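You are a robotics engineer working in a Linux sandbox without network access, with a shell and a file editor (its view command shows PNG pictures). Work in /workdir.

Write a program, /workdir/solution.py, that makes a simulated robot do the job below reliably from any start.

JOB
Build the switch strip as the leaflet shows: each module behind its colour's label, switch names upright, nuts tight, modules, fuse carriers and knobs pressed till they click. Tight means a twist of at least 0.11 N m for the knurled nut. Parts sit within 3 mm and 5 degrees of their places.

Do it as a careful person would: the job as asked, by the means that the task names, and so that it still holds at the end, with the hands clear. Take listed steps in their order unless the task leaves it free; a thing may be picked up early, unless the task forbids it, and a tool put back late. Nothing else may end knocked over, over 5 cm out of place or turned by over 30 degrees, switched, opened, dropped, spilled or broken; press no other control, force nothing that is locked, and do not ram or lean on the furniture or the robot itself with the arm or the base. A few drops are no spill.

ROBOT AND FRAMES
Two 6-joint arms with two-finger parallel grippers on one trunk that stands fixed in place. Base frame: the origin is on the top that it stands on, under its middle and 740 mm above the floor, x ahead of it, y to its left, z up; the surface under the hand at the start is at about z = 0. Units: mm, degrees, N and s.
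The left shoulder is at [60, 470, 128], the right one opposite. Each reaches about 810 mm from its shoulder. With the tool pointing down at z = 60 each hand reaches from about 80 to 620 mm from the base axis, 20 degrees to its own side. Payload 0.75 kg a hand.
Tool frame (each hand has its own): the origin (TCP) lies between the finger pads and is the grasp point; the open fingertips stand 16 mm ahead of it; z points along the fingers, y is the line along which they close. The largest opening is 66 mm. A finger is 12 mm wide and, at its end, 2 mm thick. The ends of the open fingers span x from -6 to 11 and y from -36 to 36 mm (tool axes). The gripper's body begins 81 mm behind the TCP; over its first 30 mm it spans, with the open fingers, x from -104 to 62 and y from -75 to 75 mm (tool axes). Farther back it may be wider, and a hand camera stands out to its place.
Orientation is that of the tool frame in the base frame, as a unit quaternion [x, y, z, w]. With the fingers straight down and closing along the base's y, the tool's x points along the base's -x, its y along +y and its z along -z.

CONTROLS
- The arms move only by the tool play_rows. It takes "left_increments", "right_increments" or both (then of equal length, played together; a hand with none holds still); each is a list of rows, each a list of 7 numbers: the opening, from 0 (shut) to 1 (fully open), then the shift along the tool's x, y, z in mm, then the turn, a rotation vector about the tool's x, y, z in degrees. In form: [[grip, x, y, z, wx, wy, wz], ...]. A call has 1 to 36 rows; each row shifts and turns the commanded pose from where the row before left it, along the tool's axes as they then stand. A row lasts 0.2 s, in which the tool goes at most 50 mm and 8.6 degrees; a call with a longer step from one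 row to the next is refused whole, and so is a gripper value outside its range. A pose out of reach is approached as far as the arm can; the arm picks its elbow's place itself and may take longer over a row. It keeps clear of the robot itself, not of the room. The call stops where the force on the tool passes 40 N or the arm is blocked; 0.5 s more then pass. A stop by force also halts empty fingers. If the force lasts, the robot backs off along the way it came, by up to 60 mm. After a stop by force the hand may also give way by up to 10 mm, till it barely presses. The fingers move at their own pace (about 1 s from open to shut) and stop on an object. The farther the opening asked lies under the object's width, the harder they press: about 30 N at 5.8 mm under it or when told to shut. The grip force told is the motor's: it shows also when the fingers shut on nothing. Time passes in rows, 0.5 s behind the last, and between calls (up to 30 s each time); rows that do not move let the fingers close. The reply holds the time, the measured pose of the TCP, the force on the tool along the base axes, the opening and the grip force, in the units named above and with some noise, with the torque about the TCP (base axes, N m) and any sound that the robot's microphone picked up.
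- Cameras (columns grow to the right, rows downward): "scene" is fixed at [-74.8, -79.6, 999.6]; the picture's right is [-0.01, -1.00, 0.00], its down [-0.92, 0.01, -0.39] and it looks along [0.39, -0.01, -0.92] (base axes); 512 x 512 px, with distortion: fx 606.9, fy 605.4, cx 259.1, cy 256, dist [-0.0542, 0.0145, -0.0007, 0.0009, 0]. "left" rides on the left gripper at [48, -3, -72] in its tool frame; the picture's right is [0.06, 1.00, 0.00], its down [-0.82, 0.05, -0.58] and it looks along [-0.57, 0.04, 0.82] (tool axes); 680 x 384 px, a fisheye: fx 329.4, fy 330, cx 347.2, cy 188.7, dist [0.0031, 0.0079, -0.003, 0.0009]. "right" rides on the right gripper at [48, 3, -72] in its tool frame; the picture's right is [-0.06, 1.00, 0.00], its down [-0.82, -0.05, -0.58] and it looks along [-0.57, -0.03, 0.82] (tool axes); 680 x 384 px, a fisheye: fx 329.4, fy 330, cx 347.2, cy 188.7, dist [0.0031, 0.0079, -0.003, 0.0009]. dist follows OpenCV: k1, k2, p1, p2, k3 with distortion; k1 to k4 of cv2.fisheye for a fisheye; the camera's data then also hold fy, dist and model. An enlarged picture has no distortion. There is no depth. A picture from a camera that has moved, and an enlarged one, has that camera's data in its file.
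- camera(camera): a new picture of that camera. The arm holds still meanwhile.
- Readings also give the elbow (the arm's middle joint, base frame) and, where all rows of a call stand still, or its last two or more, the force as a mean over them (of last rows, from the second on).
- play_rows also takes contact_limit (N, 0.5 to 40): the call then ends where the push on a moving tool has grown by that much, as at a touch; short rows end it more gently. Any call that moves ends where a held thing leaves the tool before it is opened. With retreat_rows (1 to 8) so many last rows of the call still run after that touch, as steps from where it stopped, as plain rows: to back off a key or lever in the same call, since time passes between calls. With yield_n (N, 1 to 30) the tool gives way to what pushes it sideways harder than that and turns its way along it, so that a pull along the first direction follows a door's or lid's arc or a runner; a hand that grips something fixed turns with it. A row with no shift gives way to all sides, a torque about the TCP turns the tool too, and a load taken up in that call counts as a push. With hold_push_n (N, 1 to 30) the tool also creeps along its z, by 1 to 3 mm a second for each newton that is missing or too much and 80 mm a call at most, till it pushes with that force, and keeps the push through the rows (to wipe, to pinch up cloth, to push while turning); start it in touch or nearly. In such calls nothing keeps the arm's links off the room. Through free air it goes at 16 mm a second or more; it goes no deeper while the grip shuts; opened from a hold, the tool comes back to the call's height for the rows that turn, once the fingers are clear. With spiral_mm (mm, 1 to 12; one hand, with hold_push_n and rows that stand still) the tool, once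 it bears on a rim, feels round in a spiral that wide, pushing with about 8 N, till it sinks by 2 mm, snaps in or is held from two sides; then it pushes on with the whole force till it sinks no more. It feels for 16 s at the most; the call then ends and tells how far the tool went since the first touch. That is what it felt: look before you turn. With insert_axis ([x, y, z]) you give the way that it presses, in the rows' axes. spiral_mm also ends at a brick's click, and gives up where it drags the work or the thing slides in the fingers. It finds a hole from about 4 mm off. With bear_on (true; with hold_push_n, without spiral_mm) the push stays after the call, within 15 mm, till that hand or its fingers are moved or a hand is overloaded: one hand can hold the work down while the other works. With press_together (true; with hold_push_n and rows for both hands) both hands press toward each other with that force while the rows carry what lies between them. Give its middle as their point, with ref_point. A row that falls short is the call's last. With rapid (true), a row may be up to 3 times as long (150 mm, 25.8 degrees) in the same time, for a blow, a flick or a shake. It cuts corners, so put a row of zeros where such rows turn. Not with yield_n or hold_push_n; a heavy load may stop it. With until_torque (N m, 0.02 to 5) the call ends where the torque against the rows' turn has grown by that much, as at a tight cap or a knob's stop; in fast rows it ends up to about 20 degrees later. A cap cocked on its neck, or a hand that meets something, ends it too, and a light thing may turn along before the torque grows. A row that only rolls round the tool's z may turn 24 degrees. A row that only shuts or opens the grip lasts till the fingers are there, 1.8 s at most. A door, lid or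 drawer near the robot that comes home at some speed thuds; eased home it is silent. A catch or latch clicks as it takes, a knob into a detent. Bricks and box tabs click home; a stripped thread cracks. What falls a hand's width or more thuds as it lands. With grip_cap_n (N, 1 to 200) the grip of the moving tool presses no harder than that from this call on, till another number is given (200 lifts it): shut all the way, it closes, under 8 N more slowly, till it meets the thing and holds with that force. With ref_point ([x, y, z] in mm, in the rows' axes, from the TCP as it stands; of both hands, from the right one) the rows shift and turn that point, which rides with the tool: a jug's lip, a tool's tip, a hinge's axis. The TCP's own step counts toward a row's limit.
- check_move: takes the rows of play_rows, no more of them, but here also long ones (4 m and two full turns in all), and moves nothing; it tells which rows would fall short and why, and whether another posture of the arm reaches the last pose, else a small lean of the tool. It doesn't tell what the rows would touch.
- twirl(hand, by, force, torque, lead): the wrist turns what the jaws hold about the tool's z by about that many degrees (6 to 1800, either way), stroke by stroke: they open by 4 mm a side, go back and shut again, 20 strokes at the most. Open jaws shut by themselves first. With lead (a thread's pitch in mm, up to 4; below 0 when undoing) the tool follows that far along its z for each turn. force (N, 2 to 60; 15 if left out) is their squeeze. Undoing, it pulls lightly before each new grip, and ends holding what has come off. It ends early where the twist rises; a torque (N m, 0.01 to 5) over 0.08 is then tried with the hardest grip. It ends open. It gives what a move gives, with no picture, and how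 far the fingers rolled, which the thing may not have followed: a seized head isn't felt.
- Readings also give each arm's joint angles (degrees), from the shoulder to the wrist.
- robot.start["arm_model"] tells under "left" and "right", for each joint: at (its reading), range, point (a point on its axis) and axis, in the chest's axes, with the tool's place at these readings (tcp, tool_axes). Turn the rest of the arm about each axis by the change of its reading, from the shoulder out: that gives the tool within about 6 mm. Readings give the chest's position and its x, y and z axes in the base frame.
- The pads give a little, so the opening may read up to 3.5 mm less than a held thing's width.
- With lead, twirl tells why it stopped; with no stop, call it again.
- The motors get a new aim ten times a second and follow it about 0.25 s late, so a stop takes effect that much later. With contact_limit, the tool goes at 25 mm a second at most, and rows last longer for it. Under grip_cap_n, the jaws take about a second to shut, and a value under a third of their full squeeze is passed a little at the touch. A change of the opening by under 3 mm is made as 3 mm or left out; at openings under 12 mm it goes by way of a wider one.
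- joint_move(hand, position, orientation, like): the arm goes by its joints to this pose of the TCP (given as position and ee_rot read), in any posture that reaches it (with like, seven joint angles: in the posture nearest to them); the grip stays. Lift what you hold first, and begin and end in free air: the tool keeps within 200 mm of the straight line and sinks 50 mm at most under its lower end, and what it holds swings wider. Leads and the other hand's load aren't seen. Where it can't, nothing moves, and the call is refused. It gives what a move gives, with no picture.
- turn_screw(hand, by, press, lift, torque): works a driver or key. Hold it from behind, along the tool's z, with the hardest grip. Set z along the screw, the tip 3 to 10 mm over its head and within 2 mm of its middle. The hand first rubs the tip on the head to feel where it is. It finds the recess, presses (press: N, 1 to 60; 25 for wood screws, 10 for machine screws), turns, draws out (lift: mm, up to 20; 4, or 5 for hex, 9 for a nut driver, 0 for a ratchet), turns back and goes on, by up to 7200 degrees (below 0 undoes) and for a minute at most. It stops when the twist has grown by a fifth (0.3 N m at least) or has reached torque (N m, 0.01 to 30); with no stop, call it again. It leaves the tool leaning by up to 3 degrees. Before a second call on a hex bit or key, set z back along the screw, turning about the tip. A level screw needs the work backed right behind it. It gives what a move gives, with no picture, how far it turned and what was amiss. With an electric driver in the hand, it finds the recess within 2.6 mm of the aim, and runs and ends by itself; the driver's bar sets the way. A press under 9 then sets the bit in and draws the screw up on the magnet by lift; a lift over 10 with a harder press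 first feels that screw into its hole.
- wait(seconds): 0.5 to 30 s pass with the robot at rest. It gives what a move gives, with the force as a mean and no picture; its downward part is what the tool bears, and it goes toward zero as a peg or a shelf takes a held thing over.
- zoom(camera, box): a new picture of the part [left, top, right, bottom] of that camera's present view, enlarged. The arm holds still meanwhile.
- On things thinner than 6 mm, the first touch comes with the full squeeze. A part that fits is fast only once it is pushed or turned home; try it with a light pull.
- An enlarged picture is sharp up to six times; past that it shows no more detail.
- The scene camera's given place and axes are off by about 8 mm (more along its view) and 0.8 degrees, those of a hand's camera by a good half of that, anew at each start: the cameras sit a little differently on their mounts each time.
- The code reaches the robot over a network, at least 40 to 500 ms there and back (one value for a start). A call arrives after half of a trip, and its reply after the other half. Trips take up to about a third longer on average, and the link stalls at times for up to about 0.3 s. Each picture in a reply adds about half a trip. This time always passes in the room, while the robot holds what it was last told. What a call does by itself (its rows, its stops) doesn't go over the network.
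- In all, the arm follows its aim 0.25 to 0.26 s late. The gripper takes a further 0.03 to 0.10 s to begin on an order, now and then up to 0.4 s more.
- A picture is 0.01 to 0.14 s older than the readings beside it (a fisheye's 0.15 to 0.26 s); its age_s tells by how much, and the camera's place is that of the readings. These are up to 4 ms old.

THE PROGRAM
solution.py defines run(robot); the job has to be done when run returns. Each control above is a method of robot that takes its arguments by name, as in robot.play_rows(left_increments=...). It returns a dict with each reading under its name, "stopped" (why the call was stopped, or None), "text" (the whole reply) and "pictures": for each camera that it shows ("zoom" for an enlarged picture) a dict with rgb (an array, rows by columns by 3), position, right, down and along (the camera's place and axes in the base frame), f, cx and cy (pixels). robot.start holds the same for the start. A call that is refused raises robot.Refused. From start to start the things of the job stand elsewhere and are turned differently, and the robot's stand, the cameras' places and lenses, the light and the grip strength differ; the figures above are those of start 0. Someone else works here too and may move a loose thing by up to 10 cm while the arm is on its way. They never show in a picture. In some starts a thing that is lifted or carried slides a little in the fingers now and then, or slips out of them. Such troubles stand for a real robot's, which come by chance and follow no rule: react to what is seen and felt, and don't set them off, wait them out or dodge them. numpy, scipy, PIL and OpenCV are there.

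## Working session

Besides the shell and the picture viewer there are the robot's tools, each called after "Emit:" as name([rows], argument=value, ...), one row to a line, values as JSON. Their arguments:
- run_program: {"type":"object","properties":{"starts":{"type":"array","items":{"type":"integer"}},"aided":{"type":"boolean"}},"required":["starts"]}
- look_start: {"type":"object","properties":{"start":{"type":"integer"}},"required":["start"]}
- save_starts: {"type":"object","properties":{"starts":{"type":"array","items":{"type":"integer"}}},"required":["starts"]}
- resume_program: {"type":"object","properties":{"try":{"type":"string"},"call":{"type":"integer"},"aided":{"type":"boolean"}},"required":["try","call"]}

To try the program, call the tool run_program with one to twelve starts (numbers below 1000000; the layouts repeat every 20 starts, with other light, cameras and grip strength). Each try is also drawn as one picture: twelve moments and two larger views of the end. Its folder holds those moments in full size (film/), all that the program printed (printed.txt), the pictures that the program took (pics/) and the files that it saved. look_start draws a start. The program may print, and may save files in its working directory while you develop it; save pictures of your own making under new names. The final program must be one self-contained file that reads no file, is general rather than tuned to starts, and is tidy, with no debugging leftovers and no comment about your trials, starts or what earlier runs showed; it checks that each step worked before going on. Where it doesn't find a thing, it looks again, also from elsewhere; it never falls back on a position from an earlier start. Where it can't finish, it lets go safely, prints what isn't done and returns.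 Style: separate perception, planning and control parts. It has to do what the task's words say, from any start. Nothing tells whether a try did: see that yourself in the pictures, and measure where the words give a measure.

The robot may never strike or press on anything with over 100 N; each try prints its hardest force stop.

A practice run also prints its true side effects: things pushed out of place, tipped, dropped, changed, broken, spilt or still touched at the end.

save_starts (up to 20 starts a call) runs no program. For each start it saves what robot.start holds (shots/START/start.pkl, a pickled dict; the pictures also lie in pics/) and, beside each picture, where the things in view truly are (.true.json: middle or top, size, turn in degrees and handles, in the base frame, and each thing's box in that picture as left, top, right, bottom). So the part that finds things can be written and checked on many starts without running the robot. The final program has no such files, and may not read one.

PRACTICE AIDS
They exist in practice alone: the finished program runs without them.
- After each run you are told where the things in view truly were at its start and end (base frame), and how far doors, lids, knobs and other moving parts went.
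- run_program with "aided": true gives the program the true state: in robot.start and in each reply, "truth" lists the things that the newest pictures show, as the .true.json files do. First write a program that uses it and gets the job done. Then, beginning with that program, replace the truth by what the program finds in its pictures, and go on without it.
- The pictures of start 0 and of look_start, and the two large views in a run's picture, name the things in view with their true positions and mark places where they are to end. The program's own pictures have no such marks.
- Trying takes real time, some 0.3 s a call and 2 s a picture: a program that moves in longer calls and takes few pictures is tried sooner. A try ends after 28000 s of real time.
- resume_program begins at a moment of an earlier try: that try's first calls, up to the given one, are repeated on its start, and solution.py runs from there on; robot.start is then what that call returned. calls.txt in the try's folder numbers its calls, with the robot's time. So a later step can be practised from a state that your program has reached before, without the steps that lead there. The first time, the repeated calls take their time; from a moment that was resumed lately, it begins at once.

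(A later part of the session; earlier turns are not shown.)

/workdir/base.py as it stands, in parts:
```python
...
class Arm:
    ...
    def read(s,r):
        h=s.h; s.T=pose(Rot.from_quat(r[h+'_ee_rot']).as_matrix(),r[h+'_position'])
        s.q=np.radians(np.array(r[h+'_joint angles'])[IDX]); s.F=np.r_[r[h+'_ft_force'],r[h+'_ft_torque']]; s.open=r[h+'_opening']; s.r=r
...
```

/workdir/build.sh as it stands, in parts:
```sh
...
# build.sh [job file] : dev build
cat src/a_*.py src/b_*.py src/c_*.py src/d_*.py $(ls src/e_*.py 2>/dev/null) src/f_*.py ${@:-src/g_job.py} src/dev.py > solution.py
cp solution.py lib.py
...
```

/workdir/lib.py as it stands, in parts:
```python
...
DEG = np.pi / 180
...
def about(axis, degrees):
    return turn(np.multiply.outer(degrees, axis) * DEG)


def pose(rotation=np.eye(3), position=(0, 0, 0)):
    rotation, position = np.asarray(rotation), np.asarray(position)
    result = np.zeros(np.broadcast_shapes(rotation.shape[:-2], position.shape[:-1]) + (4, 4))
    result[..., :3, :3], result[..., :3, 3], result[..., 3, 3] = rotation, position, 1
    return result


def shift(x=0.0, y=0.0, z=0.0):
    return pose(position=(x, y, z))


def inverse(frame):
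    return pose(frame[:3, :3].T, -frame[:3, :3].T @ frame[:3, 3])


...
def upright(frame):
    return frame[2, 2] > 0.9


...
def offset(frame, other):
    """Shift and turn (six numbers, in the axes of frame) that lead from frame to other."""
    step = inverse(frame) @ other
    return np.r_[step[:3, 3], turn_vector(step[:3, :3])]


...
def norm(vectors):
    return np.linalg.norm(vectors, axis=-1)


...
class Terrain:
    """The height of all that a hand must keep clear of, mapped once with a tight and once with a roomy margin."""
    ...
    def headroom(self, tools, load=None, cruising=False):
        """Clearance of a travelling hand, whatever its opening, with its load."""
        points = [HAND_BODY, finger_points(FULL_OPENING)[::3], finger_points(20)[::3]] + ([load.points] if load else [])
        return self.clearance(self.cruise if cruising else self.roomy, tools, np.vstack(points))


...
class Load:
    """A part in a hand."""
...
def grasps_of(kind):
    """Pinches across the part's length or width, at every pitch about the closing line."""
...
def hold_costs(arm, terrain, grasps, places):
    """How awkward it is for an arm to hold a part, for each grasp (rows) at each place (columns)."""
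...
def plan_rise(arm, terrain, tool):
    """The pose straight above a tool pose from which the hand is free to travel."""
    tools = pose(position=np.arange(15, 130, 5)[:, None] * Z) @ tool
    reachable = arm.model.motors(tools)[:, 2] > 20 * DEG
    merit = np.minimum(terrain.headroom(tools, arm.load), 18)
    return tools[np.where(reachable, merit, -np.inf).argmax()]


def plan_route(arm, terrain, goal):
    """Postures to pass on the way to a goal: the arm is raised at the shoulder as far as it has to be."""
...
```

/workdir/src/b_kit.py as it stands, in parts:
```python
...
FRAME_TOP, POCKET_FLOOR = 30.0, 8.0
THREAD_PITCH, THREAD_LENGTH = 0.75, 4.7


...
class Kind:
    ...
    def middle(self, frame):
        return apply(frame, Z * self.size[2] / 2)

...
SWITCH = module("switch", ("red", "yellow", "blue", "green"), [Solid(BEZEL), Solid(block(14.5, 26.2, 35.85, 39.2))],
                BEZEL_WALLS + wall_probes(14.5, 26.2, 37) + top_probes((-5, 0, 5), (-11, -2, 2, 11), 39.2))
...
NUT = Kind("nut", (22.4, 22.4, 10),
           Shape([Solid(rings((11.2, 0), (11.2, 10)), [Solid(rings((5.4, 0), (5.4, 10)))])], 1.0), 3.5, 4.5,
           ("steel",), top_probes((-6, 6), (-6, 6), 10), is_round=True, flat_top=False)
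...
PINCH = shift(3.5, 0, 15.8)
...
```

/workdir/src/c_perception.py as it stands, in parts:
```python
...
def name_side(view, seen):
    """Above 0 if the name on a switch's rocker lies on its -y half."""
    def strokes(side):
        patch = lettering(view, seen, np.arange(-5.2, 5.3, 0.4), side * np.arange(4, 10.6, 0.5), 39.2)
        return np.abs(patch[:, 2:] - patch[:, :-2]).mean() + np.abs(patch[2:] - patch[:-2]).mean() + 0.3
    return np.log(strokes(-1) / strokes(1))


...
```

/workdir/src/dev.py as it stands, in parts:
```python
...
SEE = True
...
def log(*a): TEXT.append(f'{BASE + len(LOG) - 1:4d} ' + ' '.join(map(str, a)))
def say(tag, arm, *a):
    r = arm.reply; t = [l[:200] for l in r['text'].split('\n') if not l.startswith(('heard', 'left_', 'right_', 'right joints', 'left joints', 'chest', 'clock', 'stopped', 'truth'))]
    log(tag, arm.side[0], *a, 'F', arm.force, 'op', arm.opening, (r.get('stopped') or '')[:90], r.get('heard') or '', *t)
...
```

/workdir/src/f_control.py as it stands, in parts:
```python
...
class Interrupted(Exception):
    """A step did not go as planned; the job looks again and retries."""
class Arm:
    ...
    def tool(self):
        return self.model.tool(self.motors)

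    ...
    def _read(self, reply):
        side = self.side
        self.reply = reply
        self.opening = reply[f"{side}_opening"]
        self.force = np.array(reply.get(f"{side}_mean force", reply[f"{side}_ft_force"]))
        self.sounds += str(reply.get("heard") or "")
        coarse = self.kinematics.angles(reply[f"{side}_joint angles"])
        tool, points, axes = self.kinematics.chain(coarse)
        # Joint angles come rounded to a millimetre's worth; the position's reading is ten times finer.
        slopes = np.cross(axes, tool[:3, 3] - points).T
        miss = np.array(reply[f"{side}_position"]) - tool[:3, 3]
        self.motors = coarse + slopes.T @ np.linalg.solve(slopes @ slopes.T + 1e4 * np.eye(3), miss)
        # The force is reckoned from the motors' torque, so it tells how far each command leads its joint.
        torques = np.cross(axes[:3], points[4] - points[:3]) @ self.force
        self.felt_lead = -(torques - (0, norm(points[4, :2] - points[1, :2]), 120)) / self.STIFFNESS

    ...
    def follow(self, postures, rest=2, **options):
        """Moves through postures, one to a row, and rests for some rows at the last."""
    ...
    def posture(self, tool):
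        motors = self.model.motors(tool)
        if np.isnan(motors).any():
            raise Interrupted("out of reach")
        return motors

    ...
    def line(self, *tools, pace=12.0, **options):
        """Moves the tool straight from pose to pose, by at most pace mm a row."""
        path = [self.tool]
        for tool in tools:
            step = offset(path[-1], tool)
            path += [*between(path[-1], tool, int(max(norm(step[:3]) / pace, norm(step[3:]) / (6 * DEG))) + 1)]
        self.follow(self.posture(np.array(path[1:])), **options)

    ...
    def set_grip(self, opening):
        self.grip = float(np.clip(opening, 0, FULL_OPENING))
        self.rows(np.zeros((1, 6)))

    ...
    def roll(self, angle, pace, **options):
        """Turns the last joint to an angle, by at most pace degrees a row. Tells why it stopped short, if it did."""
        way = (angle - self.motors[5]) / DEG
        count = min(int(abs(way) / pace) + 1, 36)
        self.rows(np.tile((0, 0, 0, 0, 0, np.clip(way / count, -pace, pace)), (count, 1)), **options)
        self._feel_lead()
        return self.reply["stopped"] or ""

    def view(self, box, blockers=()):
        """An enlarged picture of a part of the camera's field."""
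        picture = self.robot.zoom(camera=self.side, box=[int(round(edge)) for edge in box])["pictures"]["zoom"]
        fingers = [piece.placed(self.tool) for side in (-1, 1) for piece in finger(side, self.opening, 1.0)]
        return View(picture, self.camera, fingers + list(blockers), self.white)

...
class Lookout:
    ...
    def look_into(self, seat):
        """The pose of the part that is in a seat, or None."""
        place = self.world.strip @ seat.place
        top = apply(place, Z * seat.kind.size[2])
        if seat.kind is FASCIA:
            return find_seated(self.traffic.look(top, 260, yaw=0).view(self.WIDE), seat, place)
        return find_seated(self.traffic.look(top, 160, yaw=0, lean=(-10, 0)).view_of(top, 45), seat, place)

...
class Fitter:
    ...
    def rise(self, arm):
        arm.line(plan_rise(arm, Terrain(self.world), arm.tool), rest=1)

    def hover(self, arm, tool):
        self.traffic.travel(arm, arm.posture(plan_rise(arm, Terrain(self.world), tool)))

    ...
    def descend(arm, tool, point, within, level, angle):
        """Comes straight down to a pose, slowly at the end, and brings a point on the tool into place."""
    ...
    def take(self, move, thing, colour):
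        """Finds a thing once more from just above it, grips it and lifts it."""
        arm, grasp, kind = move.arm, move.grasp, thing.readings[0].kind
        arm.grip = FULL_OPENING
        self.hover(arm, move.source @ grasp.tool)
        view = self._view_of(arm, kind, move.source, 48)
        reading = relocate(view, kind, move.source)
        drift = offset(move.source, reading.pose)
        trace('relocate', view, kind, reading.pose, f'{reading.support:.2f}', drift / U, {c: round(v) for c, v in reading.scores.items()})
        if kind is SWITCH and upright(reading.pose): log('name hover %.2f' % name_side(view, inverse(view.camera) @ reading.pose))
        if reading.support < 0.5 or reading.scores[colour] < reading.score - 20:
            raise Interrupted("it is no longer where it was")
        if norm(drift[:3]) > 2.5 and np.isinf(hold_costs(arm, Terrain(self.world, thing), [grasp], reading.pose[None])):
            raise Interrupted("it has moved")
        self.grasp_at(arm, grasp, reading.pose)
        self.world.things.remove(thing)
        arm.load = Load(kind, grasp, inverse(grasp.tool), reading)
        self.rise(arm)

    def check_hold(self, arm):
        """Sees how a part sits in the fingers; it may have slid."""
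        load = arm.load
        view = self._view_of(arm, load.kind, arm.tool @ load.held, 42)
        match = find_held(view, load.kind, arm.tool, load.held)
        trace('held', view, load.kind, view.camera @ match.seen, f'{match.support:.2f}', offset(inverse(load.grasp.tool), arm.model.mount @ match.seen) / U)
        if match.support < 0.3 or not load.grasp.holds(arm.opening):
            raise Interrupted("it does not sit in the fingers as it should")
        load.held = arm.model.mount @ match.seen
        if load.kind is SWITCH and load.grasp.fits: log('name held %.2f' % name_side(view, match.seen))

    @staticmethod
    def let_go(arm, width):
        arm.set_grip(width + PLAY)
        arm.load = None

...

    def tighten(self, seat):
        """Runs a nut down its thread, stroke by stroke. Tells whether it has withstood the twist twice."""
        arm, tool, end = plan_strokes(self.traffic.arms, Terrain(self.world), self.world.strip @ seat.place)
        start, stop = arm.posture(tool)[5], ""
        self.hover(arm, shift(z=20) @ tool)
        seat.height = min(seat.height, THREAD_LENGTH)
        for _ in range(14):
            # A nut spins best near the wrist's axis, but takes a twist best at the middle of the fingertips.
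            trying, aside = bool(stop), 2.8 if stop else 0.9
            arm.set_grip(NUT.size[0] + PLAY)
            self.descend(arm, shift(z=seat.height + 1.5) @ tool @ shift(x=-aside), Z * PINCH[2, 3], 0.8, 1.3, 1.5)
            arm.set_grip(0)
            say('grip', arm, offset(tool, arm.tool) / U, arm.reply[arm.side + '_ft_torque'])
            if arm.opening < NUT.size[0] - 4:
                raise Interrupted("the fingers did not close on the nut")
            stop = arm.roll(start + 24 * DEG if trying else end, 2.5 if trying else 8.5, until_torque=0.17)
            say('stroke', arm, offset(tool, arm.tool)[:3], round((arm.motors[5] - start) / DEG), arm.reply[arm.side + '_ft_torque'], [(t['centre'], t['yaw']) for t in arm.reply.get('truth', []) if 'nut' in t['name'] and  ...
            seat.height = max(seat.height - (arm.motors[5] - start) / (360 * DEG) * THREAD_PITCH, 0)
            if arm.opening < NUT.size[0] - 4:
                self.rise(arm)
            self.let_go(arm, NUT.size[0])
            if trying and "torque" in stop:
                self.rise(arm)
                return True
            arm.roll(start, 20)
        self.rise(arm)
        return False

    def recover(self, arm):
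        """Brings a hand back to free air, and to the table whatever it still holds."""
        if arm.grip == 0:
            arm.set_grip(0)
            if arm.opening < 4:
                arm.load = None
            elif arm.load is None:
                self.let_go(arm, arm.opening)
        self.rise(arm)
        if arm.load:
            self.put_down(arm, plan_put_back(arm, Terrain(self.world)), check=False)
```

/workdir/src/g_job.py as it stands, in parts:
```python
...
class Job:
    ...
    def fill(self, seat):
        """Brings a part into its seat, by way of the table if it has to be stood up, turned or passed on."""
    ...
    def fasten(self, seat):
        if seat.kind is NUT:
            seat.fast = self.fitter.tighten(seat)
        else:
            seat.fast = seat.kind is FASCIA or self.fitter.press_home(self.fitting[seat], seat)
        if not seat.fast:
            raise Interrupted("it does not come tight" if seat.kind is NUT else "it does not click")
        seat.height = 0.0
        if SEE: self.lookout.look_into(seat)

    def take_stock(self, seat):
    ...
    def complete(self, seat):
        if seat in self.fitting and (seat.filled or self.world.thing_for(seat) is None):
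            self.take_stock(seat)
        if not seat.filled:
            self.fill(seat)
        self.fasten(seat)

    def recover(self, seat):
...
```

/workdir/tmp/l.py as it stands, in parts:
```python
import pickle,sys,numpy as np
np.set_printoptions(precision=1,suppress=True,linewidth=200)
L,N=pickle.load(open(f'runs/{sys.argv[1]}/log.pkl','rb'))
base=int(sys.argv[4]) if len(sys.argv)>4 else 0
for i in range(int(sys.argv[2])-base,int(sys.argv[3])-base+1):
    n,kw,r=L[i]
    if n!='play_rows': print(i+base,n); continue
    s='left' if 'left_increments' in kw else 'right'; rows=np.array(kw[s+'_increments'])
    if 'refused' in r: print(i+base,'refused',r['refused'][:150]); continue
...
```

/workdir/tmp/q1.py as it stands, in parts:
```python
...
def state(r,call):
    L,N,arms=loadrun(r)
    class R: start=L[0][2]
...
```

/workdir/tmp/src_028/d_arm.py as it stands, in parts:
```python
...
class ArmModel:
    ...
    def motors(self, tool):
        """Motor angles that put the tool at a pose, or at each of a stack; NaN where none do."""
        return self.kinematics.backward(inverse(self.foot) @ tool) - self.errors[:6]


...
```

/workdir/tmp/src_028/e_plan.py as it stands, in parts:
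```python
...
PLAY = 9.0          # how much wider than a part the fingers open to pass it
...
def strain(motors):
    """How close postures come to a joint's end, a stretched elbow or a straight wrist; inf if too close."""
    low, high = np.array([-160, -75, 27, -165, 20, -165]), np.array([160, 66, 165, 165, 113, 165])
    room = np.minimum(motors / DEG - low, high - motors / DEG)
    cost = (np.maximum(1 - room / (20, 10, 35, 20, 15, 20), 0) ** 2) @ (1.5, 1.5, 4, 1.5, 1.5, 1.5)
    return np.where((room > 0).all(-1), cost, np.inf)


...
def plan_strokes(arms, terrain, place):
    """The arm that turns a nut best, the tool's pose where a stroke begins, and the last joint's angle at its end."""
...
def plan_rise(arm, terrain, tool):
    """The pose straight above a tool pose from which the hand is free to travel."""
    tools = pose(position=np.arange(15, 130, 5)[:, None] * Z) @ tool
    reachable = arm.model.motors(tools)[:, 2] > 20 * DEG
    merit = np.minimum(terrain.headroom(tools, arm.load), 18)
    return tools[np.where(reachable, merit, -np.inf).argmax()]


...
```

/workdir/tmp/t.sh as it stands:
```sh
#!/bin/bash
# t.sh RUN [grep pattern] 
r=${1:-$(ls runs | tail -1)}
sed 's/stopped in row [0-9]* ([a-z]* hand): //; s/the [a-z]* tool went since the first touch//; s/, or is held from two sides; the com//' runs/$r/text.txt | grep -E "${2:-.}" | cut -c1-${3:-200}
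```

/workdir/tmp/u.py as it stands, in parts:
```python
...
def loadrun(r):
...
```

```bash
cd /workdir && tmp/t.sh 029_start3 "checkp" | head -6 | tr '\n' ' '; cat > tmp/q2.py <<'E'
from tmp.q1 import *
r='029_start3'; L,N,_=loadrun(r)
job=state(r,190 if len(sys.argv)<2 else int(sys.argv[1])); w=job.world
arm=job.traffic.arms[0]; arm._read(L[220][2]); tool=arm.tool
th=min(w.things,key=lambda t:norm(t.middle-(281,60,12))); w.things.remove(th)
for g in grasps_of(SWITCH):
    src=tool@inverse(g.tool)
    if g.width==40 and abs(abs(src[2,0])-1)<0.002 and abs(SWITCH.middle(src)[2]-12)<4: break
print(SWITCH.middle(src))
arm.load=Load(SWITCH,g,inverse(g.tool),None); arm._read(L[221][2]); T=Terrain(w)
print('start room',T.headroom(arm.tool[None],arm.load))
for yaw in range(0,360,30):
    place=pose(about(Z,yaw),(237.3,10.7,0)); c=hold_costs(arm,T,[g],place[None])[0,0]
    if np.isfinite(c):
        up=plan_rise(arm,T,place@g.tool); goal=arm.posture(up)
        print(yaw,round(c,2),'rise',up[2,3]-(place@g.tool)[2,3],goal/DEG,T.headroom(up[None],arm.load),plan_route(arm,T,goal) is not None)
for k in (0,5,10,17,28):
    p=arm.motors-np.eye(6)[1]*k*DEG; print(k,T.headroom(arm.model.tool(p)[None],arm.load),T.headroom(arm.model.tool(p)[None],arm.load,True))
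E
python3 -m tmp.q2 $(tmp/t.sh 029_start3 "checkp" | sed -n 4p | awk '{print $1}')
```

```text
  50 checkpoint   83 checkpoint  139 checkpoint  192 checkpoint  229 checkpoint  285 checkpoint [261.7  53.9  11.8]
start room [18.5]
0 [18.5] [-21.5]
5 [64.3] [24.3]
10 [110.6] [70.6]
17 [-575.1] [-575.1]
28 [262.] [235.5]
```

```bash
cd /workdir && tmp/t.sh 029_start1 "" 170 | grep -B2 -A4 '!!!!'; for s in 1 2 3; do echo; tmp/t.sh 029_start$s "seated" | awk '{printf "%s/%s/%s ", $3,$4,$0~/\[ /?$8:$7}'; echo; tmp/t.sh 029_start$s "name" | awk '{printf "%s %s, ",$3,$4}'; echo; tmp/t.sh 029_start$s "relocate" | awk '{printf "%s ",$3}'; echo; tmp/t.sh 029_start$s " held 0" | grep -v name| awk '{printf "%s ",$3}'; done; echo; tmp/t.sh 029_start1 "stroke" 150 | sed 's/\[(\[.*)\]//' 
```

```text
 679 == steel nut at -130 mm stage 3.4 r [278.1 -76.    4.8] [270.  45.   0.] pitch 7 F [-5.7 -8.8 -0.8] op 65.9  
 681 relocate 0.04 [-3.9 -7.9  0.  -0.   0.   0.1] {'steel': -94}
 681 !!!! steel nut at -130 mm it is no longer where it was
 682 checkpoint
 684 == steel nut at +130 mm fit 0.0 r [263.2 -11.3   4.8] [ 356.1 -230.7   44.5] pitch 0 F [ -3.5 -10.5  -1.4] op 65.9  
 686 relocate 0.75 [-0.   0.2  0.3 -0.  -0.   1.1] {'steel': 70}
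 691 shut r [ 0.2  0.6 -0.   0.1 -0.2  0.1] F [ 0.6 -0.5  2.6] op 21.4  

0.83/4.6/1.2 0.80/4.8/1.4 0.84/4.8/1.3 0.86/2.1/0.6 0.71/2.7/1.8 0.91/4.0/2.2 0.95/2.0/2.3 0.81/0.4/-0.5 0.81/1.0/0. 0.90/2.5/1.2 0.99/0.8/1.5 0.94/0.5/0.5 0.79/1.0/0.1 0.86/1.0/-2.7 0.91/2.6/-0.3 0.84/2.8/-0.2 
hover 2.96, held 3.39, hover 3.25, held 2.79, hover 3.11, held 2.69, hover 2.72, held 2.89, hover 2.78, held 2.41, hover 3.17, held 2.33, 
0.85 0.75 0.74 0.71 0.76 0.71 0.85 0.75 0.88 0.80 0.75 0.87 0.89 0.95 0.94 0.82 0.79 0.82 0.79 0.87 0.91 0.95 0.74 0.85 0.90 0.04 0.75 0.77 0.75 0.78 0.84 
0.88 0.70 0.71 0.67 0.72 0.74 0.87 0.69 0.82 0.70 0.82 0.92 0.88 0.99 0.92 0.73 0.71 0.77 0.81 0.82 0.86 0.96 0.94 0.97 0.94 0.85 0.79 0.88 0.93 0.88 
0.84/4.7/1.5 0.81/5.5/1.6 0.82/3.0/1.7 0.83/1.5/0.5 0.67/1.8/2. 0.96/4.1/2.5 0.95/1.2/3.2 0.80/0.6/-0.6 0.78/0.9/-0.2 0.89/2.5/1.1 0.98/1.0/1.1 0.94/0.3/0.9 0.90/0.6/-2.4 0.84/0.7/-1.8 0.93/2.0/-0.3 0.87/2.1/-0.2 
hover 3.31, held 2.94, hover 2.96, held 2.59, hover 2.93, held 2.69, hover 3.14, held 2.40, hover 3.08, held 2.29, 
0.74 0.72 0.71 0.75 0.73 0.71 0.81 0.72 0.97 0.91 0.85 0.86 0.90 0.89 0.81 0.78 0.83 0.78 0.79 0.89 0.95 0.98 0.90 0.78 0.75 0.85 0.86 
0.75 0.75 0.63 0.74 0.73 0.66 0.71 0.76 0.83 0.92 0.92 0.86 0.90 0.92 0.76 0.82 0.80 0.78 0.84 0.83 0.88 0.89 0.85 0.84 0.95 0.91 
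0.82/4.7/1.2 0.81/8.5/1.7 0.83/3.4/1.5 0.85/1.8/1.2 0.74/2.8/1.7 0.96/6.4/2.1 0.95/1.3/2.5 0.80/0.9/-0.1 0.80/0.7/15.1 0.80/0.8/14.9 0.79/0.8/14.8 0.79/0.7/15.2 
hover 3.31, held 3.46, hover 3.01, held 2.70, hover 2.87, held 3.02, hover 2.93, held 2.75, hover 3.10, held 2.44, 
0.79 0.78 0.73 0.76 0.72 0.81 0.78 0.79 0.75 0.80 0.76 0.89 0.88 0.89 0.91 0.83 0.82 0.81 
0.69 0.68 0.67 0.70 0.70 0.78 0.63 0.74 0.74 0.81 0.93 0.92 0.92 0.93 0.78 0.76 0.78 
 707 stroke r [-0.   0.6 -4.5] 289 [-0.2, -0.02, 0.13]  F [4.5 2.8 5.4] op 21.4  
 714 stroke r [-0.4  1.  -3.7] 289 [-0.12, 0.02, 0.15]  F [6.4 4.  0. ] op 21.8  
 721 stroke r [ 0.   0.4 -5.6] 289 [-0.09, -0.17, 0.13]  F [ 2.1  0.5 -0.7] op 21.4  
 729 stroke r [-0.4  0.5 -3.2] 290 [0.03, -0.1, 0.13]  F [-1.2 -0.5  0. ] op 21.4  
 735 stroke r [-0.5  0.7 -3.5] 289 [-0.04, -0.22, 0.15]  F [-0.6 -2.1 -0.1] op 21.8  
 742 stroke r [ 0.2  0.5 -1.7] 290 [0.01, -0.06, 0.1]  F [-4.4 -3.2 -0.3] op 21.4  
 749 stroke r [-0.8  1.4 -2.5] 290 [0.07, -0.1, 0.13]  F [3.3 0.2 0.7] op 21.8  
 758 stroke r [-0.7 -0.8 -2.1] 216 [0.03, -0.18, -0.22]  F [-2.3 -1.2 -0.4] op 21.4 the torque grew by the amount aske
 766 stroke r [-3.6 -0.8 -1.9] 8 [0.1, -0.09, -0.17]  F [-1.6 -2.5  0.1] op 21.4 the torque grew by the amount asked; 
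 824 stroke l [-0.6  1.1 -3.7] 289 [-0.18, -0.07, 0.14]  F [-0.5  1.6  1.1] op 21.4  
 831 stroke l [-0.2  0.8 -5.8] 289 [0.17, 0.07, 0.14]  F [-1.7  1.2  4.8] op 21.4  
 839 stroke l [-1.1  1.6 -3.6] 289 [-0.03, -0.04, 0.13]  F [  6.  -11.6   0.7] op 21.8  
 845 stroke l [ 0.3 -0.5 -2.7] 289 [0.05, 0.06, 0.14]  F [-4.2  5.3  1.4] op 21.1  
 851 stroke l [-1.   1.8 -4.2] 289 [-0.07, 0.02, 0.17]  F [ 3.1 -6.2 -0.1] op 21.8  
 858 stroke l [-0.4  0.8 -2. ] 290 [0.08, 0.06, 0.11]  F [-0.5 -2.6  2.1] op 21.8  
 865 stroke l [-0.5  1.4 -1.9] 290 [0.06, 0.07, 0.13]  F [ 3.5 -4.1  0.6] op 21.4  
 872 stroke l [ -7.4 -11.1  -4.4] 261 [0.17, -0.01, 0.0]  F [-1.5  2.  -0.7] op 0.0 the
 880 stroke l [-4.2 -0.8 -2.5] 23 [0.08, 0.0, 0.38]  F [ 4.7 -9.1 -0.4] op 21.4  
 889 stroke l [-1.1  0.2 -1.5] 23 [-0.07, -0.17, -0.28]  F [-1.5  4.5  0.1] op 21.4 the
 896 stroke l [-4.3 -1.  -1.8] 23 [0.17, 0.04, 0.28]  F [  7.4 -12.9   0.8] op 21.4  
 909 stroke l [-1.7 -0.4 -1.3] 27 [-0.14, -0.11, -0.22]  F [-2.5  4.1 -0.3] op 21.4 the
 916 stroke l [-3.3  0.5 -1.5] 2 [-0.06, -0.1, -0.25]  F [-3.9  3.7 -0.3] op 21.8 the t
```

```bash
cd /workdir && cat > tmp/ed.py <<'E'
K,P,D_,E_,C,G,DEV=['/workdir/src/'+n for n in('b_kit.py','c_perception.py','d_arm.py','e_plan.py','f_control.py','g_job.py','dev.py')]
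def sub(f,a,b):
    s=open(f).read(); assert s.count(a)==1,(f,a,s.count(a)); open(f,'w').write(s.replace(a,b))
def span(f,a,b,new):
    """replace from the start of a up to the start of b"""
    s=open(f).read(); assert s.count(a)==1,(f,a,s.count(a)); i=s.index(a); j=s.index(b,i+1) if b else len(s); open(f,'w').write(s[:i]+new+s[j:])
E
python3 - <<'E'
from tmp.ed import *
sub(E_,'@ (1.5, 1.5, 4, 1.5, 1.5, 1.5)','@ (1.5, 1.5, 8, 1.5, 1.5, 1.5)')
sub(E_,'[:, 2] > 20 * DEG','[:, 2] > 24 * DEG')
sub(C,'''        self.follow(self.posture(np.array(path[1:])), **options)''','''        postures = self.model.motors(np.array(path))[1:-1]
        self.follow([*postures[~np.isnan(postures).any(1)], self.posture(path[-1])], **options)''')
sub(C,'''        self.sounds += str''','''        self.twist = reply[f"{side}_ft_torque"][2]
        self.sounds += str''')
span(C,'    def tighten(self, seat):','    def recover(self, arm):','''    def tighten(self, seat):
        """Runs a nut down its thread, stroke by stroke, until it resists. Tells whether it withstands a further try."""
        arm, tool, end = plan_strokes(self.traffic.arms, Terrain(self.world), self.world.strip @ seat.place)
        start, trying, idle_twists = arm.posture(tool)[5], False, [0.15]
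        self.hover(arm, shift(z=20) @ tool)
        seat.height = min(seat.height, THREAD_LENGTH)
        for _ in range(16):
            # A nut spins best near the wrist's axis, but takes a twist best at the middle of the fingertips.
            hold = shift(z=seat.height + 1.5) @ tool @ shift(x=-2.8 if trying else -0.9)
            arm.set_grip(NUT.size[0] + PLAY)
            self.descend(arm, hold, Z * PINCH[2, 3], 0.8, 1.3, 1.5)
            arm.set_grip(0)
            say('grip', arm, offset(tool, arm.tool) / U, arm.reply[arm.side + '_ft_torque'])
            if arm.opening < NUT.size[0] - 4:
                raise Interrupted("the fingers did not close on the nut")
            stop = arm.roll(start + 20 * DEG if trying else end, 2.5 if trying else 8.5, until_torque=NUT_TWIST)
            say('stroke', arm, offset(tool, arm.tool)[:3], round((arm.motors[5] - start) / DEG), arm.reply[arm.side + '_ft_torque'], [(t['centre'][2], t['yaw']) for t in arm.reply.get('truth', []) if 'nut' in t['name'] and norm(np.array(t['centre']) - arm.tool[:3, 3]) < 40])
            seat.height = max(seat.height - (arm.motors[5] - start) / (360 * DEG) * THREAD_PITCH, 0)
            resisted = "torque" in stop or arm.twist > np.median(idle_twists) + NUT_TWIST
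            if not (stop or resisted):
                idle_twists.append(arm.twist)
            if arm.opening < NUT.size[0] - 4:
                self.rise(arm)
            self.let_go(arm, NUT.size[0])
            if trying and resisted:
                break
            trying = bool(stop) or resisted
            arm.roll(start, 20)
        else:
            resisted = False
        self.rise(arm)
        return resisted

''')
sub(K,'THREAD_PITCH, THREAD_LENGTH = 0.75, 4.7','THREAD_PITCH, THREAD_LENGTH = 0.75, 4.7\nNUT_TWIST = 0.135   # N m, with a margin over the 0.11 that counts as tight')
sub(C,'''        if load.kind is SWITCH and load.grasp.fits: log('name held %.2f' % name_side(view, match.seen))
''','''        if load.kind is SWITCH and load.grasp.fits and name_side(view, match.seen) < -1:
            raise Interrupted("its name is the other way round")
''')
sub(C,'''        if kind is SWITCH and upright(reading.pose): log('name hover %.2f' % name_side(view, inverse(view.camera) @ reading.pose))
''','')
sub(G,'''        if SEE: self.lookout.look_into(seat)
''','')
sub(G,'''        if not seat.filled:
            self.fill(seat)
''','''        if not seat.filled:
            if SEE: self.lookout.look_into(seat)
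            self.fill(seat)
''')
E
cat > tmp/s.sh <<'E'
#!/bin/bash
# s.sh RUNPREFIX : troubles of each start
for r in $(ls runs | grep "^$1" | sort -t t -k3 -n); do echo "## $r: moves $(tmp/t.sh $r '==' | wc -l) felt $(tmp/t.sh $r ' felt' | wc -l) lined $(tmp/t.sh $r lined | wc -l) strokes $(tmp/t.sh $r stroke | wc -l) maxbear $(tmp/t.sh $r 'bear[0-9]' | grep -o 'bear[0-9]*' | sort | tail -1) $(grep -oE 'thud|crack' runs/$r/text.txt | sort | uniq -c | tr '\n' ' ')"; tmp/t.sh $r '!!!!|search' 150; done
E
chmod +x tmp/s.sh; ./build.sh; tmp/s.sh 029
```

```text
## 029_start1: moves 31 felt 15 lined 16 strokes 22 maxbear bear15 
 641 search brown fuse carrier at +28 mm
 681 !!!! steel nut at -130 mm it is no longer where it was
 770 search steel nut at -130 mm
## 029_start2: moves 27 felt 14 lined 16 strokes 18 maxbear bear19 
 575 search orange fuse carrier at -28 mm
## 029_start3: moves 18 felt 8 lined 9 strokes 0 maxbear bear15 
 221 !!!! green switch at +84 mm no free way
 463 !!!! black dimmer at -130 mm out of reach
 519 !!!! black dimmer at -130 mm out of reach
 525 !!!! black dimmer at -130 mm out of reach
 531 !!!! black dimmer at -130 mm out of reach
 537 !!!! black dimmer at -130 mm out of reach
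```

Emit:
run_program(starts=[4,5,6,7,8,9], aided=true)

```text
start 4: the program ran to its end; ended at 2129 s after 894 calls; force stops 0; side effects: none; picture: runs/030_start4/film.png
truly, at the start (base frame, mm): brass fascia middle [368.0, -152.0, 7.0], turned -90.0 degrees; red switch module middle [328.0, -454.0, 20.0], turned -116.0 degrees; yellow switch module middle [290.0, 80.0, 20.0], turned -52.0 degrees; blue switch module middle [211.0, 111.0, 20.0], turned -99.0 degrees; green switch module middle [188.0, 9.0, 20.0], turned -102.0 degrees; white pilot lamp middle [81.0, -310.0, 12.0], turned 49.0 degrees; orange fuse holder middle [353.0, 265.0, 12.0], turned 87.0 degrees; brown fuse holder middle [221.0, -426.0, 12.0], turned 9.0 degrees; black dimmer module middle [338.0, -373.0, 30.0], turned -115.0 degrees; teal dimmer module middle [389.0, 163.0, 30.0], turned -74.0 degrees; orange fuse carrier middle [215.0, -335.0, 14.0], turned -66.0 degrees; brown fuse carrier middle [113.0, -154.0, 6.0], turned 82.0 degrees; knurled nut middle [230.0, -44.0, 5.0], turned -68.0 degrees; knurled nut middle [201.0, -196.0, 5.0], turned -97.0 degrees; dimmer knob middle [252.0, -192.0, 9.0], turned -138.0 degrees; dimmer knob middle [163.0, -106.0, 9.0], turned 128.0 degrees
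truly, at the end (base frame, mm): brass fascia middle [300.0, -150.0, 37.0], turned -90.0 degrees; red switch module middle [300.0, -66.0, 28.0], turned -90.0 degrees; yellow switch module middle [300.0, -94.0, 28.0], turned -90.0 degrees; blue switch module middle [300.0, -206.0, 29.0], turned -90.0 degrees; green switch module middle [300.0, -234.0, 28.0], turned -90.0 degrees; white pilot lamp middle [300.0, -150.0, 28.0], turned 89.0 degrees; orange fuse holder middle [300.0, -122.0, 26.0], turned -90.0 degrees; brown fuse holder middle [300.0, -178.0, 26.0], turned 90.0 degrees; teal dimmer module middle [300.0, -280.0, 38.0], turned 90.0 degrees; orange fuse carrier middle [300.0, -122.0, 42.0], turned -90.0 degrees; brown fuse carrier middle [300.0, -178.0, 42.0], turned -91.0 degrees; knurled nut middle [300.0, -20.0, 49.0], turned -20.0 degrees; knurled nut middle [300.0, -280.0, 48.0], turned -51.0 degrees; dimmer knob middle [300.0, -280.0, 66.0], turned -23.0 degrees; dimmer knob middle [300.0, -20.0, 66.0], turned -41.0 degrees; leaflet middle [539.0, -226.0, 133.0], turned -82.0 degrees
brass fascia at +0 mm: stopped in row 7 (right hand): the held thing left the tool; the commanded pose is now the measured one
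The switch strip is built.
cpu 91

start 5: the program ran to its end; ended at 3593 s after 1245 calls; force stops 0; side effects: none; picture: runs/030_start5/film.png
truly, at the start (base frame, mm): brass fascia middle [375.0, -146.0, 7.0], turned -96.0 degrees; red switch module middle [291.0, -409.0, 20.0], turned -98.0 degrees; yellow switch module middle [281.0, 106.0, 12.0], turned -5.0 degrees; blue switch module middle [200.0, 170.0, 20.0], turned -65.0 degrees; green switch module middle [109.0, -86.0, 12.0], turned -21.0 degrees; white pilot lamp middle [387.0, -426.0, 12.0], turned -121.0 degrees; orange fuse holder middle [96.0, 56.0, 12.0], turned 57.0 degrees; brown fuse holder middle [144.0, -253.0, 12.0], turned 78.0 degrees; black dimmer module middle [218.0, -480.0, 12.0], turned 132.0 degrees; teal dimmer module middle [283.0, 187.0, 12.0], turned 143.0 degrees; orange fuse carrier middle [121.0, -198.0, 6.0], turned 96.0 degrees; brown fuse carrier middle [259.0, -254.0, 14.0], turned -65.0 degrees; knurled nut middle [160.0, -145.0, 5.0], turned -114.0 degrees; knurled nut middle [219.0, -99.0, 5.0], turned -78.0 degrees; dimmer knob middle [257.0, -201.0, 9.0], turned -97.0 degrees; dimmer knob middle [181.0, -36.0, 9.0], turned -113.0 degrees
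truly, at the end (base frame, mm): brass fascia middle [300.0, -150.0, 37.0], turned -90.0 degrees; red switch module middle [300.0, -66.0, 28.0], turned -90.0 degrees; yellow switch module middle [300.0, -94.0, 28.0], turned -90.0 degrees; blue switch module middle [300.0, -206.0, 28.0], turned -90.0 degrees; green switch module middle [300.0, -234.0, 28.0], turned -90.0 degrees; white pilot lamp middle [300.0, -150.0, 28.0], turned 91.0 degrees; orange fuse holder middle [300.0, -122.0, 26.0], turned -90.0 degrees; brown fuse holder middle [300.0, -178.0, 26.0], turned -90.0 degrees; teal dimmer module middle [300.0, -280.0, 38.0], turned -90.0 degrees; orange fuse carrier middle [300.0, -122.0, 42.0], turned -89.0 degrees; brown fuse carrier middle [300.0, -178.0, 42.0], turned -90.0 degrees; knurled nut middle [300.0, -280.0, 49.0], turned -73.0 degrees; knurled nut middle [300.0, -20.0, 48.0], turned -28.0 degrees; dimmer knob middle [300.0, -20.0, 66.0], turned -9.0 degrees; dimmer knob middle [300.0, -280.0, 66.0], turned -4.0 degrees
brown fuse carrier at +28 mm: it is nowhere to be seen
brown fuse carrier at +28 mm: it is nowhere to be seen
brown fuse carrier at +28 mm: it is nowhere to be seen
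brass knob at -130 mm: it is no longer where it was
brass knob at -130 mm: it is no longer where it was
brass knob at -130 mm: it is no longer where it was
brass knob at -130 mm: no free way
The switch strip is built.
cpu 316

start 6: the program ran to its end; ended at 2116 s after 870 calls; force stops 0; side effects: none; picture: runs/030_start6/film.png
truly, at the start (base frame, mm): brass fascia middle [419.0, -285.0, 7.0], turned 96.0 degrees; red switch module middle [249.0, -363.0, 20.0], turned -118.0 degrees; yellow switch module middle [276.0, 205.0, 20.0], turned -100.0 degrees; blue switch module middle [333.0, 294.0, 20.0], turned -99.0 degrees; green switch module middle [184.0, 144.0, 12.0], turned 162.0 degrees; white pilot lamp middle [116.0, -85.0, 12.0], turned 58.0 degrees; orange fuse holder middle [74.0, 105.0, 12.0], turned 135.0 degrees; brown fuse holder middle [318.0, -300.0, 12.0], turned -89.0 degrees; black dimmer module middle [146.0, -278.0, 30.0], turned -57.0 degrees; teal dimmer module middle [390.0, 135.0, 30.0], turned -124.0 degrees; orange fuse carrier middle [226.0, -260.0, 14.0], turned -91.0 degrees; brown fuse carrier middle [179.0, -101.0, 14.0], turned -124.0 degrees; knurled nut middle [237.0, 18.0, 5.0], turned -92.0 degrees; knurled nut middle [185.0, -34.0, 5.0], turned -57.0 degrees; dimmer knob middle [223.0, -110.0, 9.0], turned -92.0 degrees; dimmer knob middle [177.0, 50.0, 9.0], turned -87.0 degrees
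truly, at the end (base frame, mm): brass fascia middle [300.0, -50.0, 37.0], turned -90.0 degrees; red switch module middle [300.0, 34.0, 28.0], turned -90.0 degrees; yellow switch module middle [300.0, 6.0, 28.0], turned -90.0 degrees; blue switch module middle [300.0, -106.0, 28.0], turned -90.0 degrees; green switch module middle [300.0, -134.0, 28.0], turned -90.0 degrees; white pilot lamp middle [300.0, -50.0, 28.0], turned 90.0 degrees; orange fuse holder middle [300.0, -22.0, 26.0], turned 90.0 degrees; brown fuse holder middle [300.0, -78.0, 26.0], turned -90.0 degrees; teal dimmer module middle [300.0, -180.0, 38.0], turned -91.0 degrees; orange fuse carrier middle [300.0, -22.0, 42.0], turned -90.0 degrees; brown fuse carrier middle [300.0, -78.0, 41.0], turned -90.0 degrees; knurled nut middle [300.0, 80.0, 49.0], turned 26.0 degrees; knurled nut middle [300.0, -180.0, 48.0], turned -8.0 degrees; dimmer knob middle [300.0, -180.0, 66.0], turned 30.0 degrees; dimmer knob middle [300.0, 80.0, 66.0], turned 107.0 degrees
white pilot lamp at +0 mm: no free way
white pilot lamp at +0 mm: no free way
The switch strip is built.
cpu 88

start 7: the program ran to its end; ended at 1989 s after 890 calls; force stops 0; side effects: none; picture: runs/030_start7/film.png
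truly, at the start (base frame, mm): brass fascia middle [404.0, 88.0, 7.0], turned -89.0 degrees; red switch module middle [381.0, -456.0, 20.0], turned -61.0 degrees; yellow switch module middle [310.0, 87.0, 20.0], turned -99.0 degrees; blue switch module middle [176.0, 77.0, 20.0], turned -127.0 degrees; green switch module middle [152.0, -65.0, 20.0], turned -87.0 degrees; white pilot lamp middle [309.0, -484.0, 12.0], turned 97.0 degrees; orange fuse holder middle [246.0, 85.0, 12.0], turned 127.0 degrees; brown fuse holder middle [431.0, -217.0, 12.0], turned -141.0 degrees; black dimmer module middle [147.0, -329.0, 30.0], turned -114.0 degrees; teal dimmer module middle [307.0, 164.0, 12.0], turned -22.0 degrees; orange fuse carrier middle [162.0, -251.0, 6.0], turned 83.0 degrees; brown fuse carrier middle [252.0, -244.0, 14.0], turned -116.0 degrees; knurled nut middle [194.0, -174.0, 5.0], turned -102.0 degrees; knurled nut middle [212.0, -92.0, 5.0], turned -100.0 degrees; dimmer knob middle [254.0, -194.0, 9.0], turned -117.0 degrees; dimmer knob middle [155.0, -120.0, 9.0], turned -115.0 degrees
truly, at the end (base frame, mm): brass fascia middle [300.0, -150.0, 37.0], turned -90.0 degrees; red switch module middle [300.0, -66.0, 28.0], turned -90.0 degrees; yellow switch module middle [300.0, -94.0, 28.0], turned -90.0 degrees; blue switch module middle [300.0, -206.0, 28.0], turned -91.0 degrees; green switch module middle [300.0, -234.0, 29.0], turned -90.0 degrees; white pilot lamp middle [300.0, -150.0, 28.0], turned -90.0 degrees; orange fuse holder middle [300.0, -122.0, 26.0], turned 91.0 degrees; brown fuse holder middle [300.0, -178.0, 26.0], turned 90.0 degrees; black dimmer module middle [300.0, -20.0, 38.0], turned -90.0 degrees; teal dimmer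 module middle [300.0, -280.0, 38.0], turned -90.0 degrees; orange fuse carrier middle [300.0, -122.0, 42.0], turned -89.0 degrees; brown fuse carrier middle [300.0, -178.0, 42.0], turned -90.0 degrees; knurled nut middle [300.0, -280.0, 49.0], turned -57.0 degrees; knurled nut middle [300.0, -20.0, 48.0], turned -57.0 degrees; dimmer knob middle [300.0, -20.0, 66.0], turned 4.0 degrees; dimmer knob middle [300.0, -280.0, 66.0], turned 70.0 degrees
brass knob at -130 mm: stopped in row 3 (right hand): the held thing left the tool; the commanded pose is now the measured one
The switch strip is built.
cpu 113

start 8: the program ran to its end; ended at 2192 s after 887 calls; force stops 0; side effects: none; picture: runs/030_start8/film.png
truly, at the start (base frame, mm): brass fascia middle [412.0, -386.0, 7.0], turned -88.0 degrees; red switch module middle [232.0, -458.0, 20.0], turned -66.0 degrees; yellow switch module middle [373.0, -16.0, 12.0], turned 108.0 degrees; blue switch module middle [168.0, 110.0, 20.0], turned -120.0 degrees; green switch module middle [308.0, 81.0, 12.0], turned 22.0 degrees; white pilot lamp middle [99.0, -236.0, 12.0], turned -136.0 degrees; orange fuse holder middle [400.0, 148.0, 12.0], turned -17.0 degrees; brown fuse holder middle [83.0, -155.0, 12.0], turned -177.0 degrees; black dimmer module middle [187.0, -364.0, 30.0], turned -74.0 degrees; teal dimmer module middle [272.0, 166.0, 30.0], turned -65.0 degrees; orange fuse carrier middle [240.0, -351.0, 14.0], turned -93.0 degrees; brown fuse carrier middle [215.0, -229.0, 14.0], turned -65.0 degrees; knurled nut middle [353.0, -91.0, 5.0], turned -78.0 degrees; knurled nut middle [197.0, -88.0, 5.0], turned -66.0 degrees; dimmer knob middle [361.0, -168.0, 9.0], turned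 179.0 degrees; dimmer knob middle [210.0, -180.0, 9.0], turned -92.0 degrees
truly, at the end (base frame, mm): brass fascia middle [300.0, -150.0, 37.0], turned -90.0 degrees; red switch module middle [300.0, -66.0, 28.0], turned -90.0 degrees; yellow switch module middle [300.0, -94.0, 28.0], turned -90.0 degrees; blue switch module middle [300.0, -206.0, 28.0], turned -90.0 degrees; green switch module middle [300.0, -234.0, 29.0], turned -90.0 degrees; white pilot lamp middle [300.0, -150.0, 28.0], turned -90.0 degrees; orange fuse holder middle [300.0, -122.0, 26.0], turned 90.0 degrees; brown fuse holder middle [300.0, -178.0, 26.0], turned 90.0 degrees; black dimmer module middle [300.0, -20.0, 38.0], turned -90.0 degrees; teal dimmer module middle [300.0, -280.0, 38.0], turned 90.0 degrees; orange fuse carrier middle [300.0, -122.0, 42.0], turned -90.0 degrees; brown fuse carrier middle [300.0, -178.0, 42.0], turned -90.0 degrees; knurled nut middle [300.0, -20.0, 49.0], turned -45.0 degrees; knurled nut middle [300.0, -280.0, 48.0], turned -17.0 degrees; dimmer knob middle [300.0, -280.0, 66.0], turned -64.0 degrees; dimmer knob middle [300.0, -20.0, 66.0], turned 103.0 degrees
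yellow switch at -56 mm: it is no longer where it was
The switch strip is built.
cpu 105

start 9: the program ran to its end; ended at 1364 s after 693 calls; force stops 1, the hardest at 40 N; side effects: none; picture: runs/030_start9/film.png
truly, at the start (base frame, mm): brass fascia middle [389.0, -220.0, 7.0], turned 93.0 degrees; red switch module middle [297.0, -328.0, 20.0], turned -67.0 degrees; yellow switch module middle [375.0, 37.0, 20.0], turned -55.0 degrees; blue switch module middle [135.0, 78.0, 20.0], turned -113.0 degrees; green switch module middle [207.0, 63.0, 12.0], turned -32.0 degrees; white pilot lamp middle [169.0, -336.0, 12.0], turned 173.0 degrees; orange fuse holder middle [355.0, 126.0, 12.0], turned 26.0 degrees; brown fuse holder middle [229.0, -470.0, 12.0], turned 67.0 degrees; black dimmer module middle [232.0, -320.0, 30.0], turned -105.0 degrees; teal dimmer module middle [292.0, 174.0, 30.0], turned -117.0 degrees; orange fuse carrier middle [127.0, -165.0, 6.0], turned 96.0 degrees; brown fuse carrier middle [226.0, -261.0, 14.0], turned -68.0 degrees; knurled nut middle [193.0, -12.0, 5.0], turned -73.0 degrees; knurled nut middle [244.0, -47.0, 5.0], turned 73.0 degrees; dimmer knob middle [241.0, -127.0, 9.0], turned -78.0 degrees; dimmer knob middle [161.0, -113.0, 9.0], turned -109.0 degrees
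truly, at the end (base frame, mm): brass fascia middle [300.0, -100.0, 37.0], turned 90.0 degrees; red switch module middle [300.0, -16.0, 28.0], turned -90.0 degrees; yellow switch module middle [300.0, -44.0, 28.0], turned -90.0 degrees; blue switch module middle [300.0, -156.0, 28.0], turned -90.0 degrees; green switch module middle [300.0, -184.0, 28.0], turned -90.0 degrees; white pilot lamp middle [300.0, -100.0, 28.0], turned 90.0 degrees; orange fuse holder middle [300.0, -72.0, 26.0], turned -89.0 degrees; brown fuse holder middle [300.0, -128.0, 26.0], turned 89.0 degrees; black dimmer module middle [300.0, 30.0, 38.0], turned 90.0 degrees; teal dimmer module middle [300.0, -230.0, 38.0], turned -90.0 degrees; orange fuse carrier middle [300.0, -72.0, 41.0], turned -89.0 degrees; brown fuse carrier middle [226.0, -261.0, 14.0], turned -68.0 degrees; knurled nut middle [193.0, -12.0, 5.0], turned -73.0 degrees; knurled nut middle [244.0, -47.0, 5.0], turned 73.0 degrees; dimmer knob middle [241.0, -127.0, 9.0], turned -78.0 degrees; dimmer knob middle [161.0, -113.0, 9.0], turned -109.0 degrees
orange fuse carrier at -28 mm: refused: row 1 steps farther than a row can; nothing moved
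brown fuse carrier at +28 mm: refused: row 2 steps farther than a row can; nothing moved
steel nut at -130 mm: refused: row 2 steps farther than a row can; nothing moved
steel nut at +130 mm: refused: row 2 steps farther than a row can; nothing moved
orange fuse carrier at -28 mm: refused: row 2 steps farther than a row can; nothing moved
brown fuse carrier at +28 mm: refused: row 2 steps farther than a row can; nothing moved
steel nut at -130 mm: refused: row 2 steps farther than a row can; nothing moved
steel nut at +130 mm: refused: row 2 steps farther than a row can; nothing moved
orange fuse carrier at -28 mm: refused: row 2 steps farther than a row can; nothing moved
brown fuse carrier at +28 mm: refused: row 2 steps farther than a row can; nothing moved
steel nut at -130 mm: refused: row 2 steps farther than a row can; nothing moved
steel nut at +130 mm: refused: row 2 steps farther than a row can; nothing moved
orange fuse carrier at -28 mm: refused: row 2 steps farther than a row can; nothing moved
brown fuse carrier at +28 mm: refused: row 2 steps farther than a row can; nothing moved
steel nut at -130 mm: refused: row 2 steps farther than a row can; nothing moved
steel nut at +130 mm: refused: row 2 steps farther than a row can; nothing moved
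orange fuse carrier at -28 mm: refused: row 2 steps farther than a row can; nothing moved
brown fuse carrier at +28 mm: refused: row 2 steps farther than a row can; nothing moved
steel nut at -130 mm: refused: row 2 steps farther than a row can; nothing moved
steel nut at +130 mm: refused: row 2 steps farther than a row can; nothing moved
Not done: orange fuse carrier at -28 mm, brown fuse carrier at +28 mm, steel nut at -130 mm, steel nut at +130 mm, brass knob at -130 mm, brass knob at +130 mm
cpu 92
```

```bash
cd /workdir; tmp/s.sh 030 | awk '!/refused/||n++<1' | cut -c1-130; tmp/t.sh 030_start9 "" 170 | grep -B8 -m1 '!!!!'
```

```text
## 030_start4: moves 27 felt 15 lined 16 strokes 18 maxbear bear19 
 482 !!!! brass fascia at +0 mm the held thing left the tool; the commanded pose is now the measured one
 486 search brass fascia at +0 mm
## 030_start5: moves 37 felt 15 lined 16 strokes 20 maxbear bear19 
 676 search brown fuse carrier at +28 mm
 747 !!!! brown fuse carrier at +28 mm it is nowhere to be seen
 948 search brown fuse carrier at +28 mm
1017 !!!! brown fuse carrier at +28 mm it is nowhere to be seen
1021 search brown fuse carrier at +28 mm
1092 !!!! brown fuse carrier at +28 mm it is nowhere to be seen
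1096 search brown fuse carrier at +28 mm
1150 !!!! brass knob at -130 mm it is no longer where it was
1186 !!!! brass knob at -130 mm it is no longer where it was
1193 !!!! brass knob at -130 mm it is no longer where it was
1198 !!!! brass knob at -130 mm no free way
## 030_start6: moves 26 felt 16 lined 17 strokes 18 maxbear bear19 
 235 !!!! white pilot lamp at +0 mm no free way
 368 !!!! white pilot lamp at +0 mm no free way
## 030_start7: moves 28 felt 14 lined 16 strokes 18 maxbear bear19 
 805 !!!! brass knob at -130 mm the held thing left the tool; the commanded pose is now the measured one
 809 search brass knob at +130 mm
## 030_start8: moves 28 felt 14 lined 16 strokes 18 maxbear bear19 
 122 !!!! yellow switch at -56 mm it is no longer where it was
 843 search brass knob at +130 mm
## 030_start9: moves 21 felt 14 lined 12 strokes 0 maxbear bear21 
 593 !!!! orange fuse carrier at -28 mm refused: row 1 steps farther than a row can; nothing moved
 580 tips r [ 1.1  1.2 -0.6 -0.3  0.4  0.3] F [1.1 0.3 5.4] op 11.9  
 581 bear11 r [ 1.3  1.  -0.7 -0.4  0.5  0.4] F [ 0.4  0.1 20.6] op 11.6  
 582 bear15 r [ 1.4  0.9 -0.7 -0.4  0.5  0.4] F [-0.  -0.1 27.4] op 11.6  
 583 bear18 r [ 1.3  0.9 -0.7 -0.4  0.5  0.4] F [ 0.1 -1.4 30.2] op 11.6  
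 584 bear19 r [ 1.3  1.  -0.6 -0.4  0.5  0.4] F [ 1.2  0.6 34.1] op 11.6  
 588 tips r [-0.1  1.3 -0.4 -0.4  0.3  0.4] F [-0.4 -0.1  4.5] op 11.9  
 589 bear11 r [-0.2  1.4 -0.4 -0.2  0.3  0.4] F [-0.2  0.3 20.8] op 11.9  
 590 bear15 r [-0.3  1.4 -0.6 -0.2  0.4  0.5] F [ 0.7  1.2 27.4] op 11.9  
 593 !!!! orange fuse carrier at -28 mm refused: row 1 steps farther than a row can; nothing moved
```

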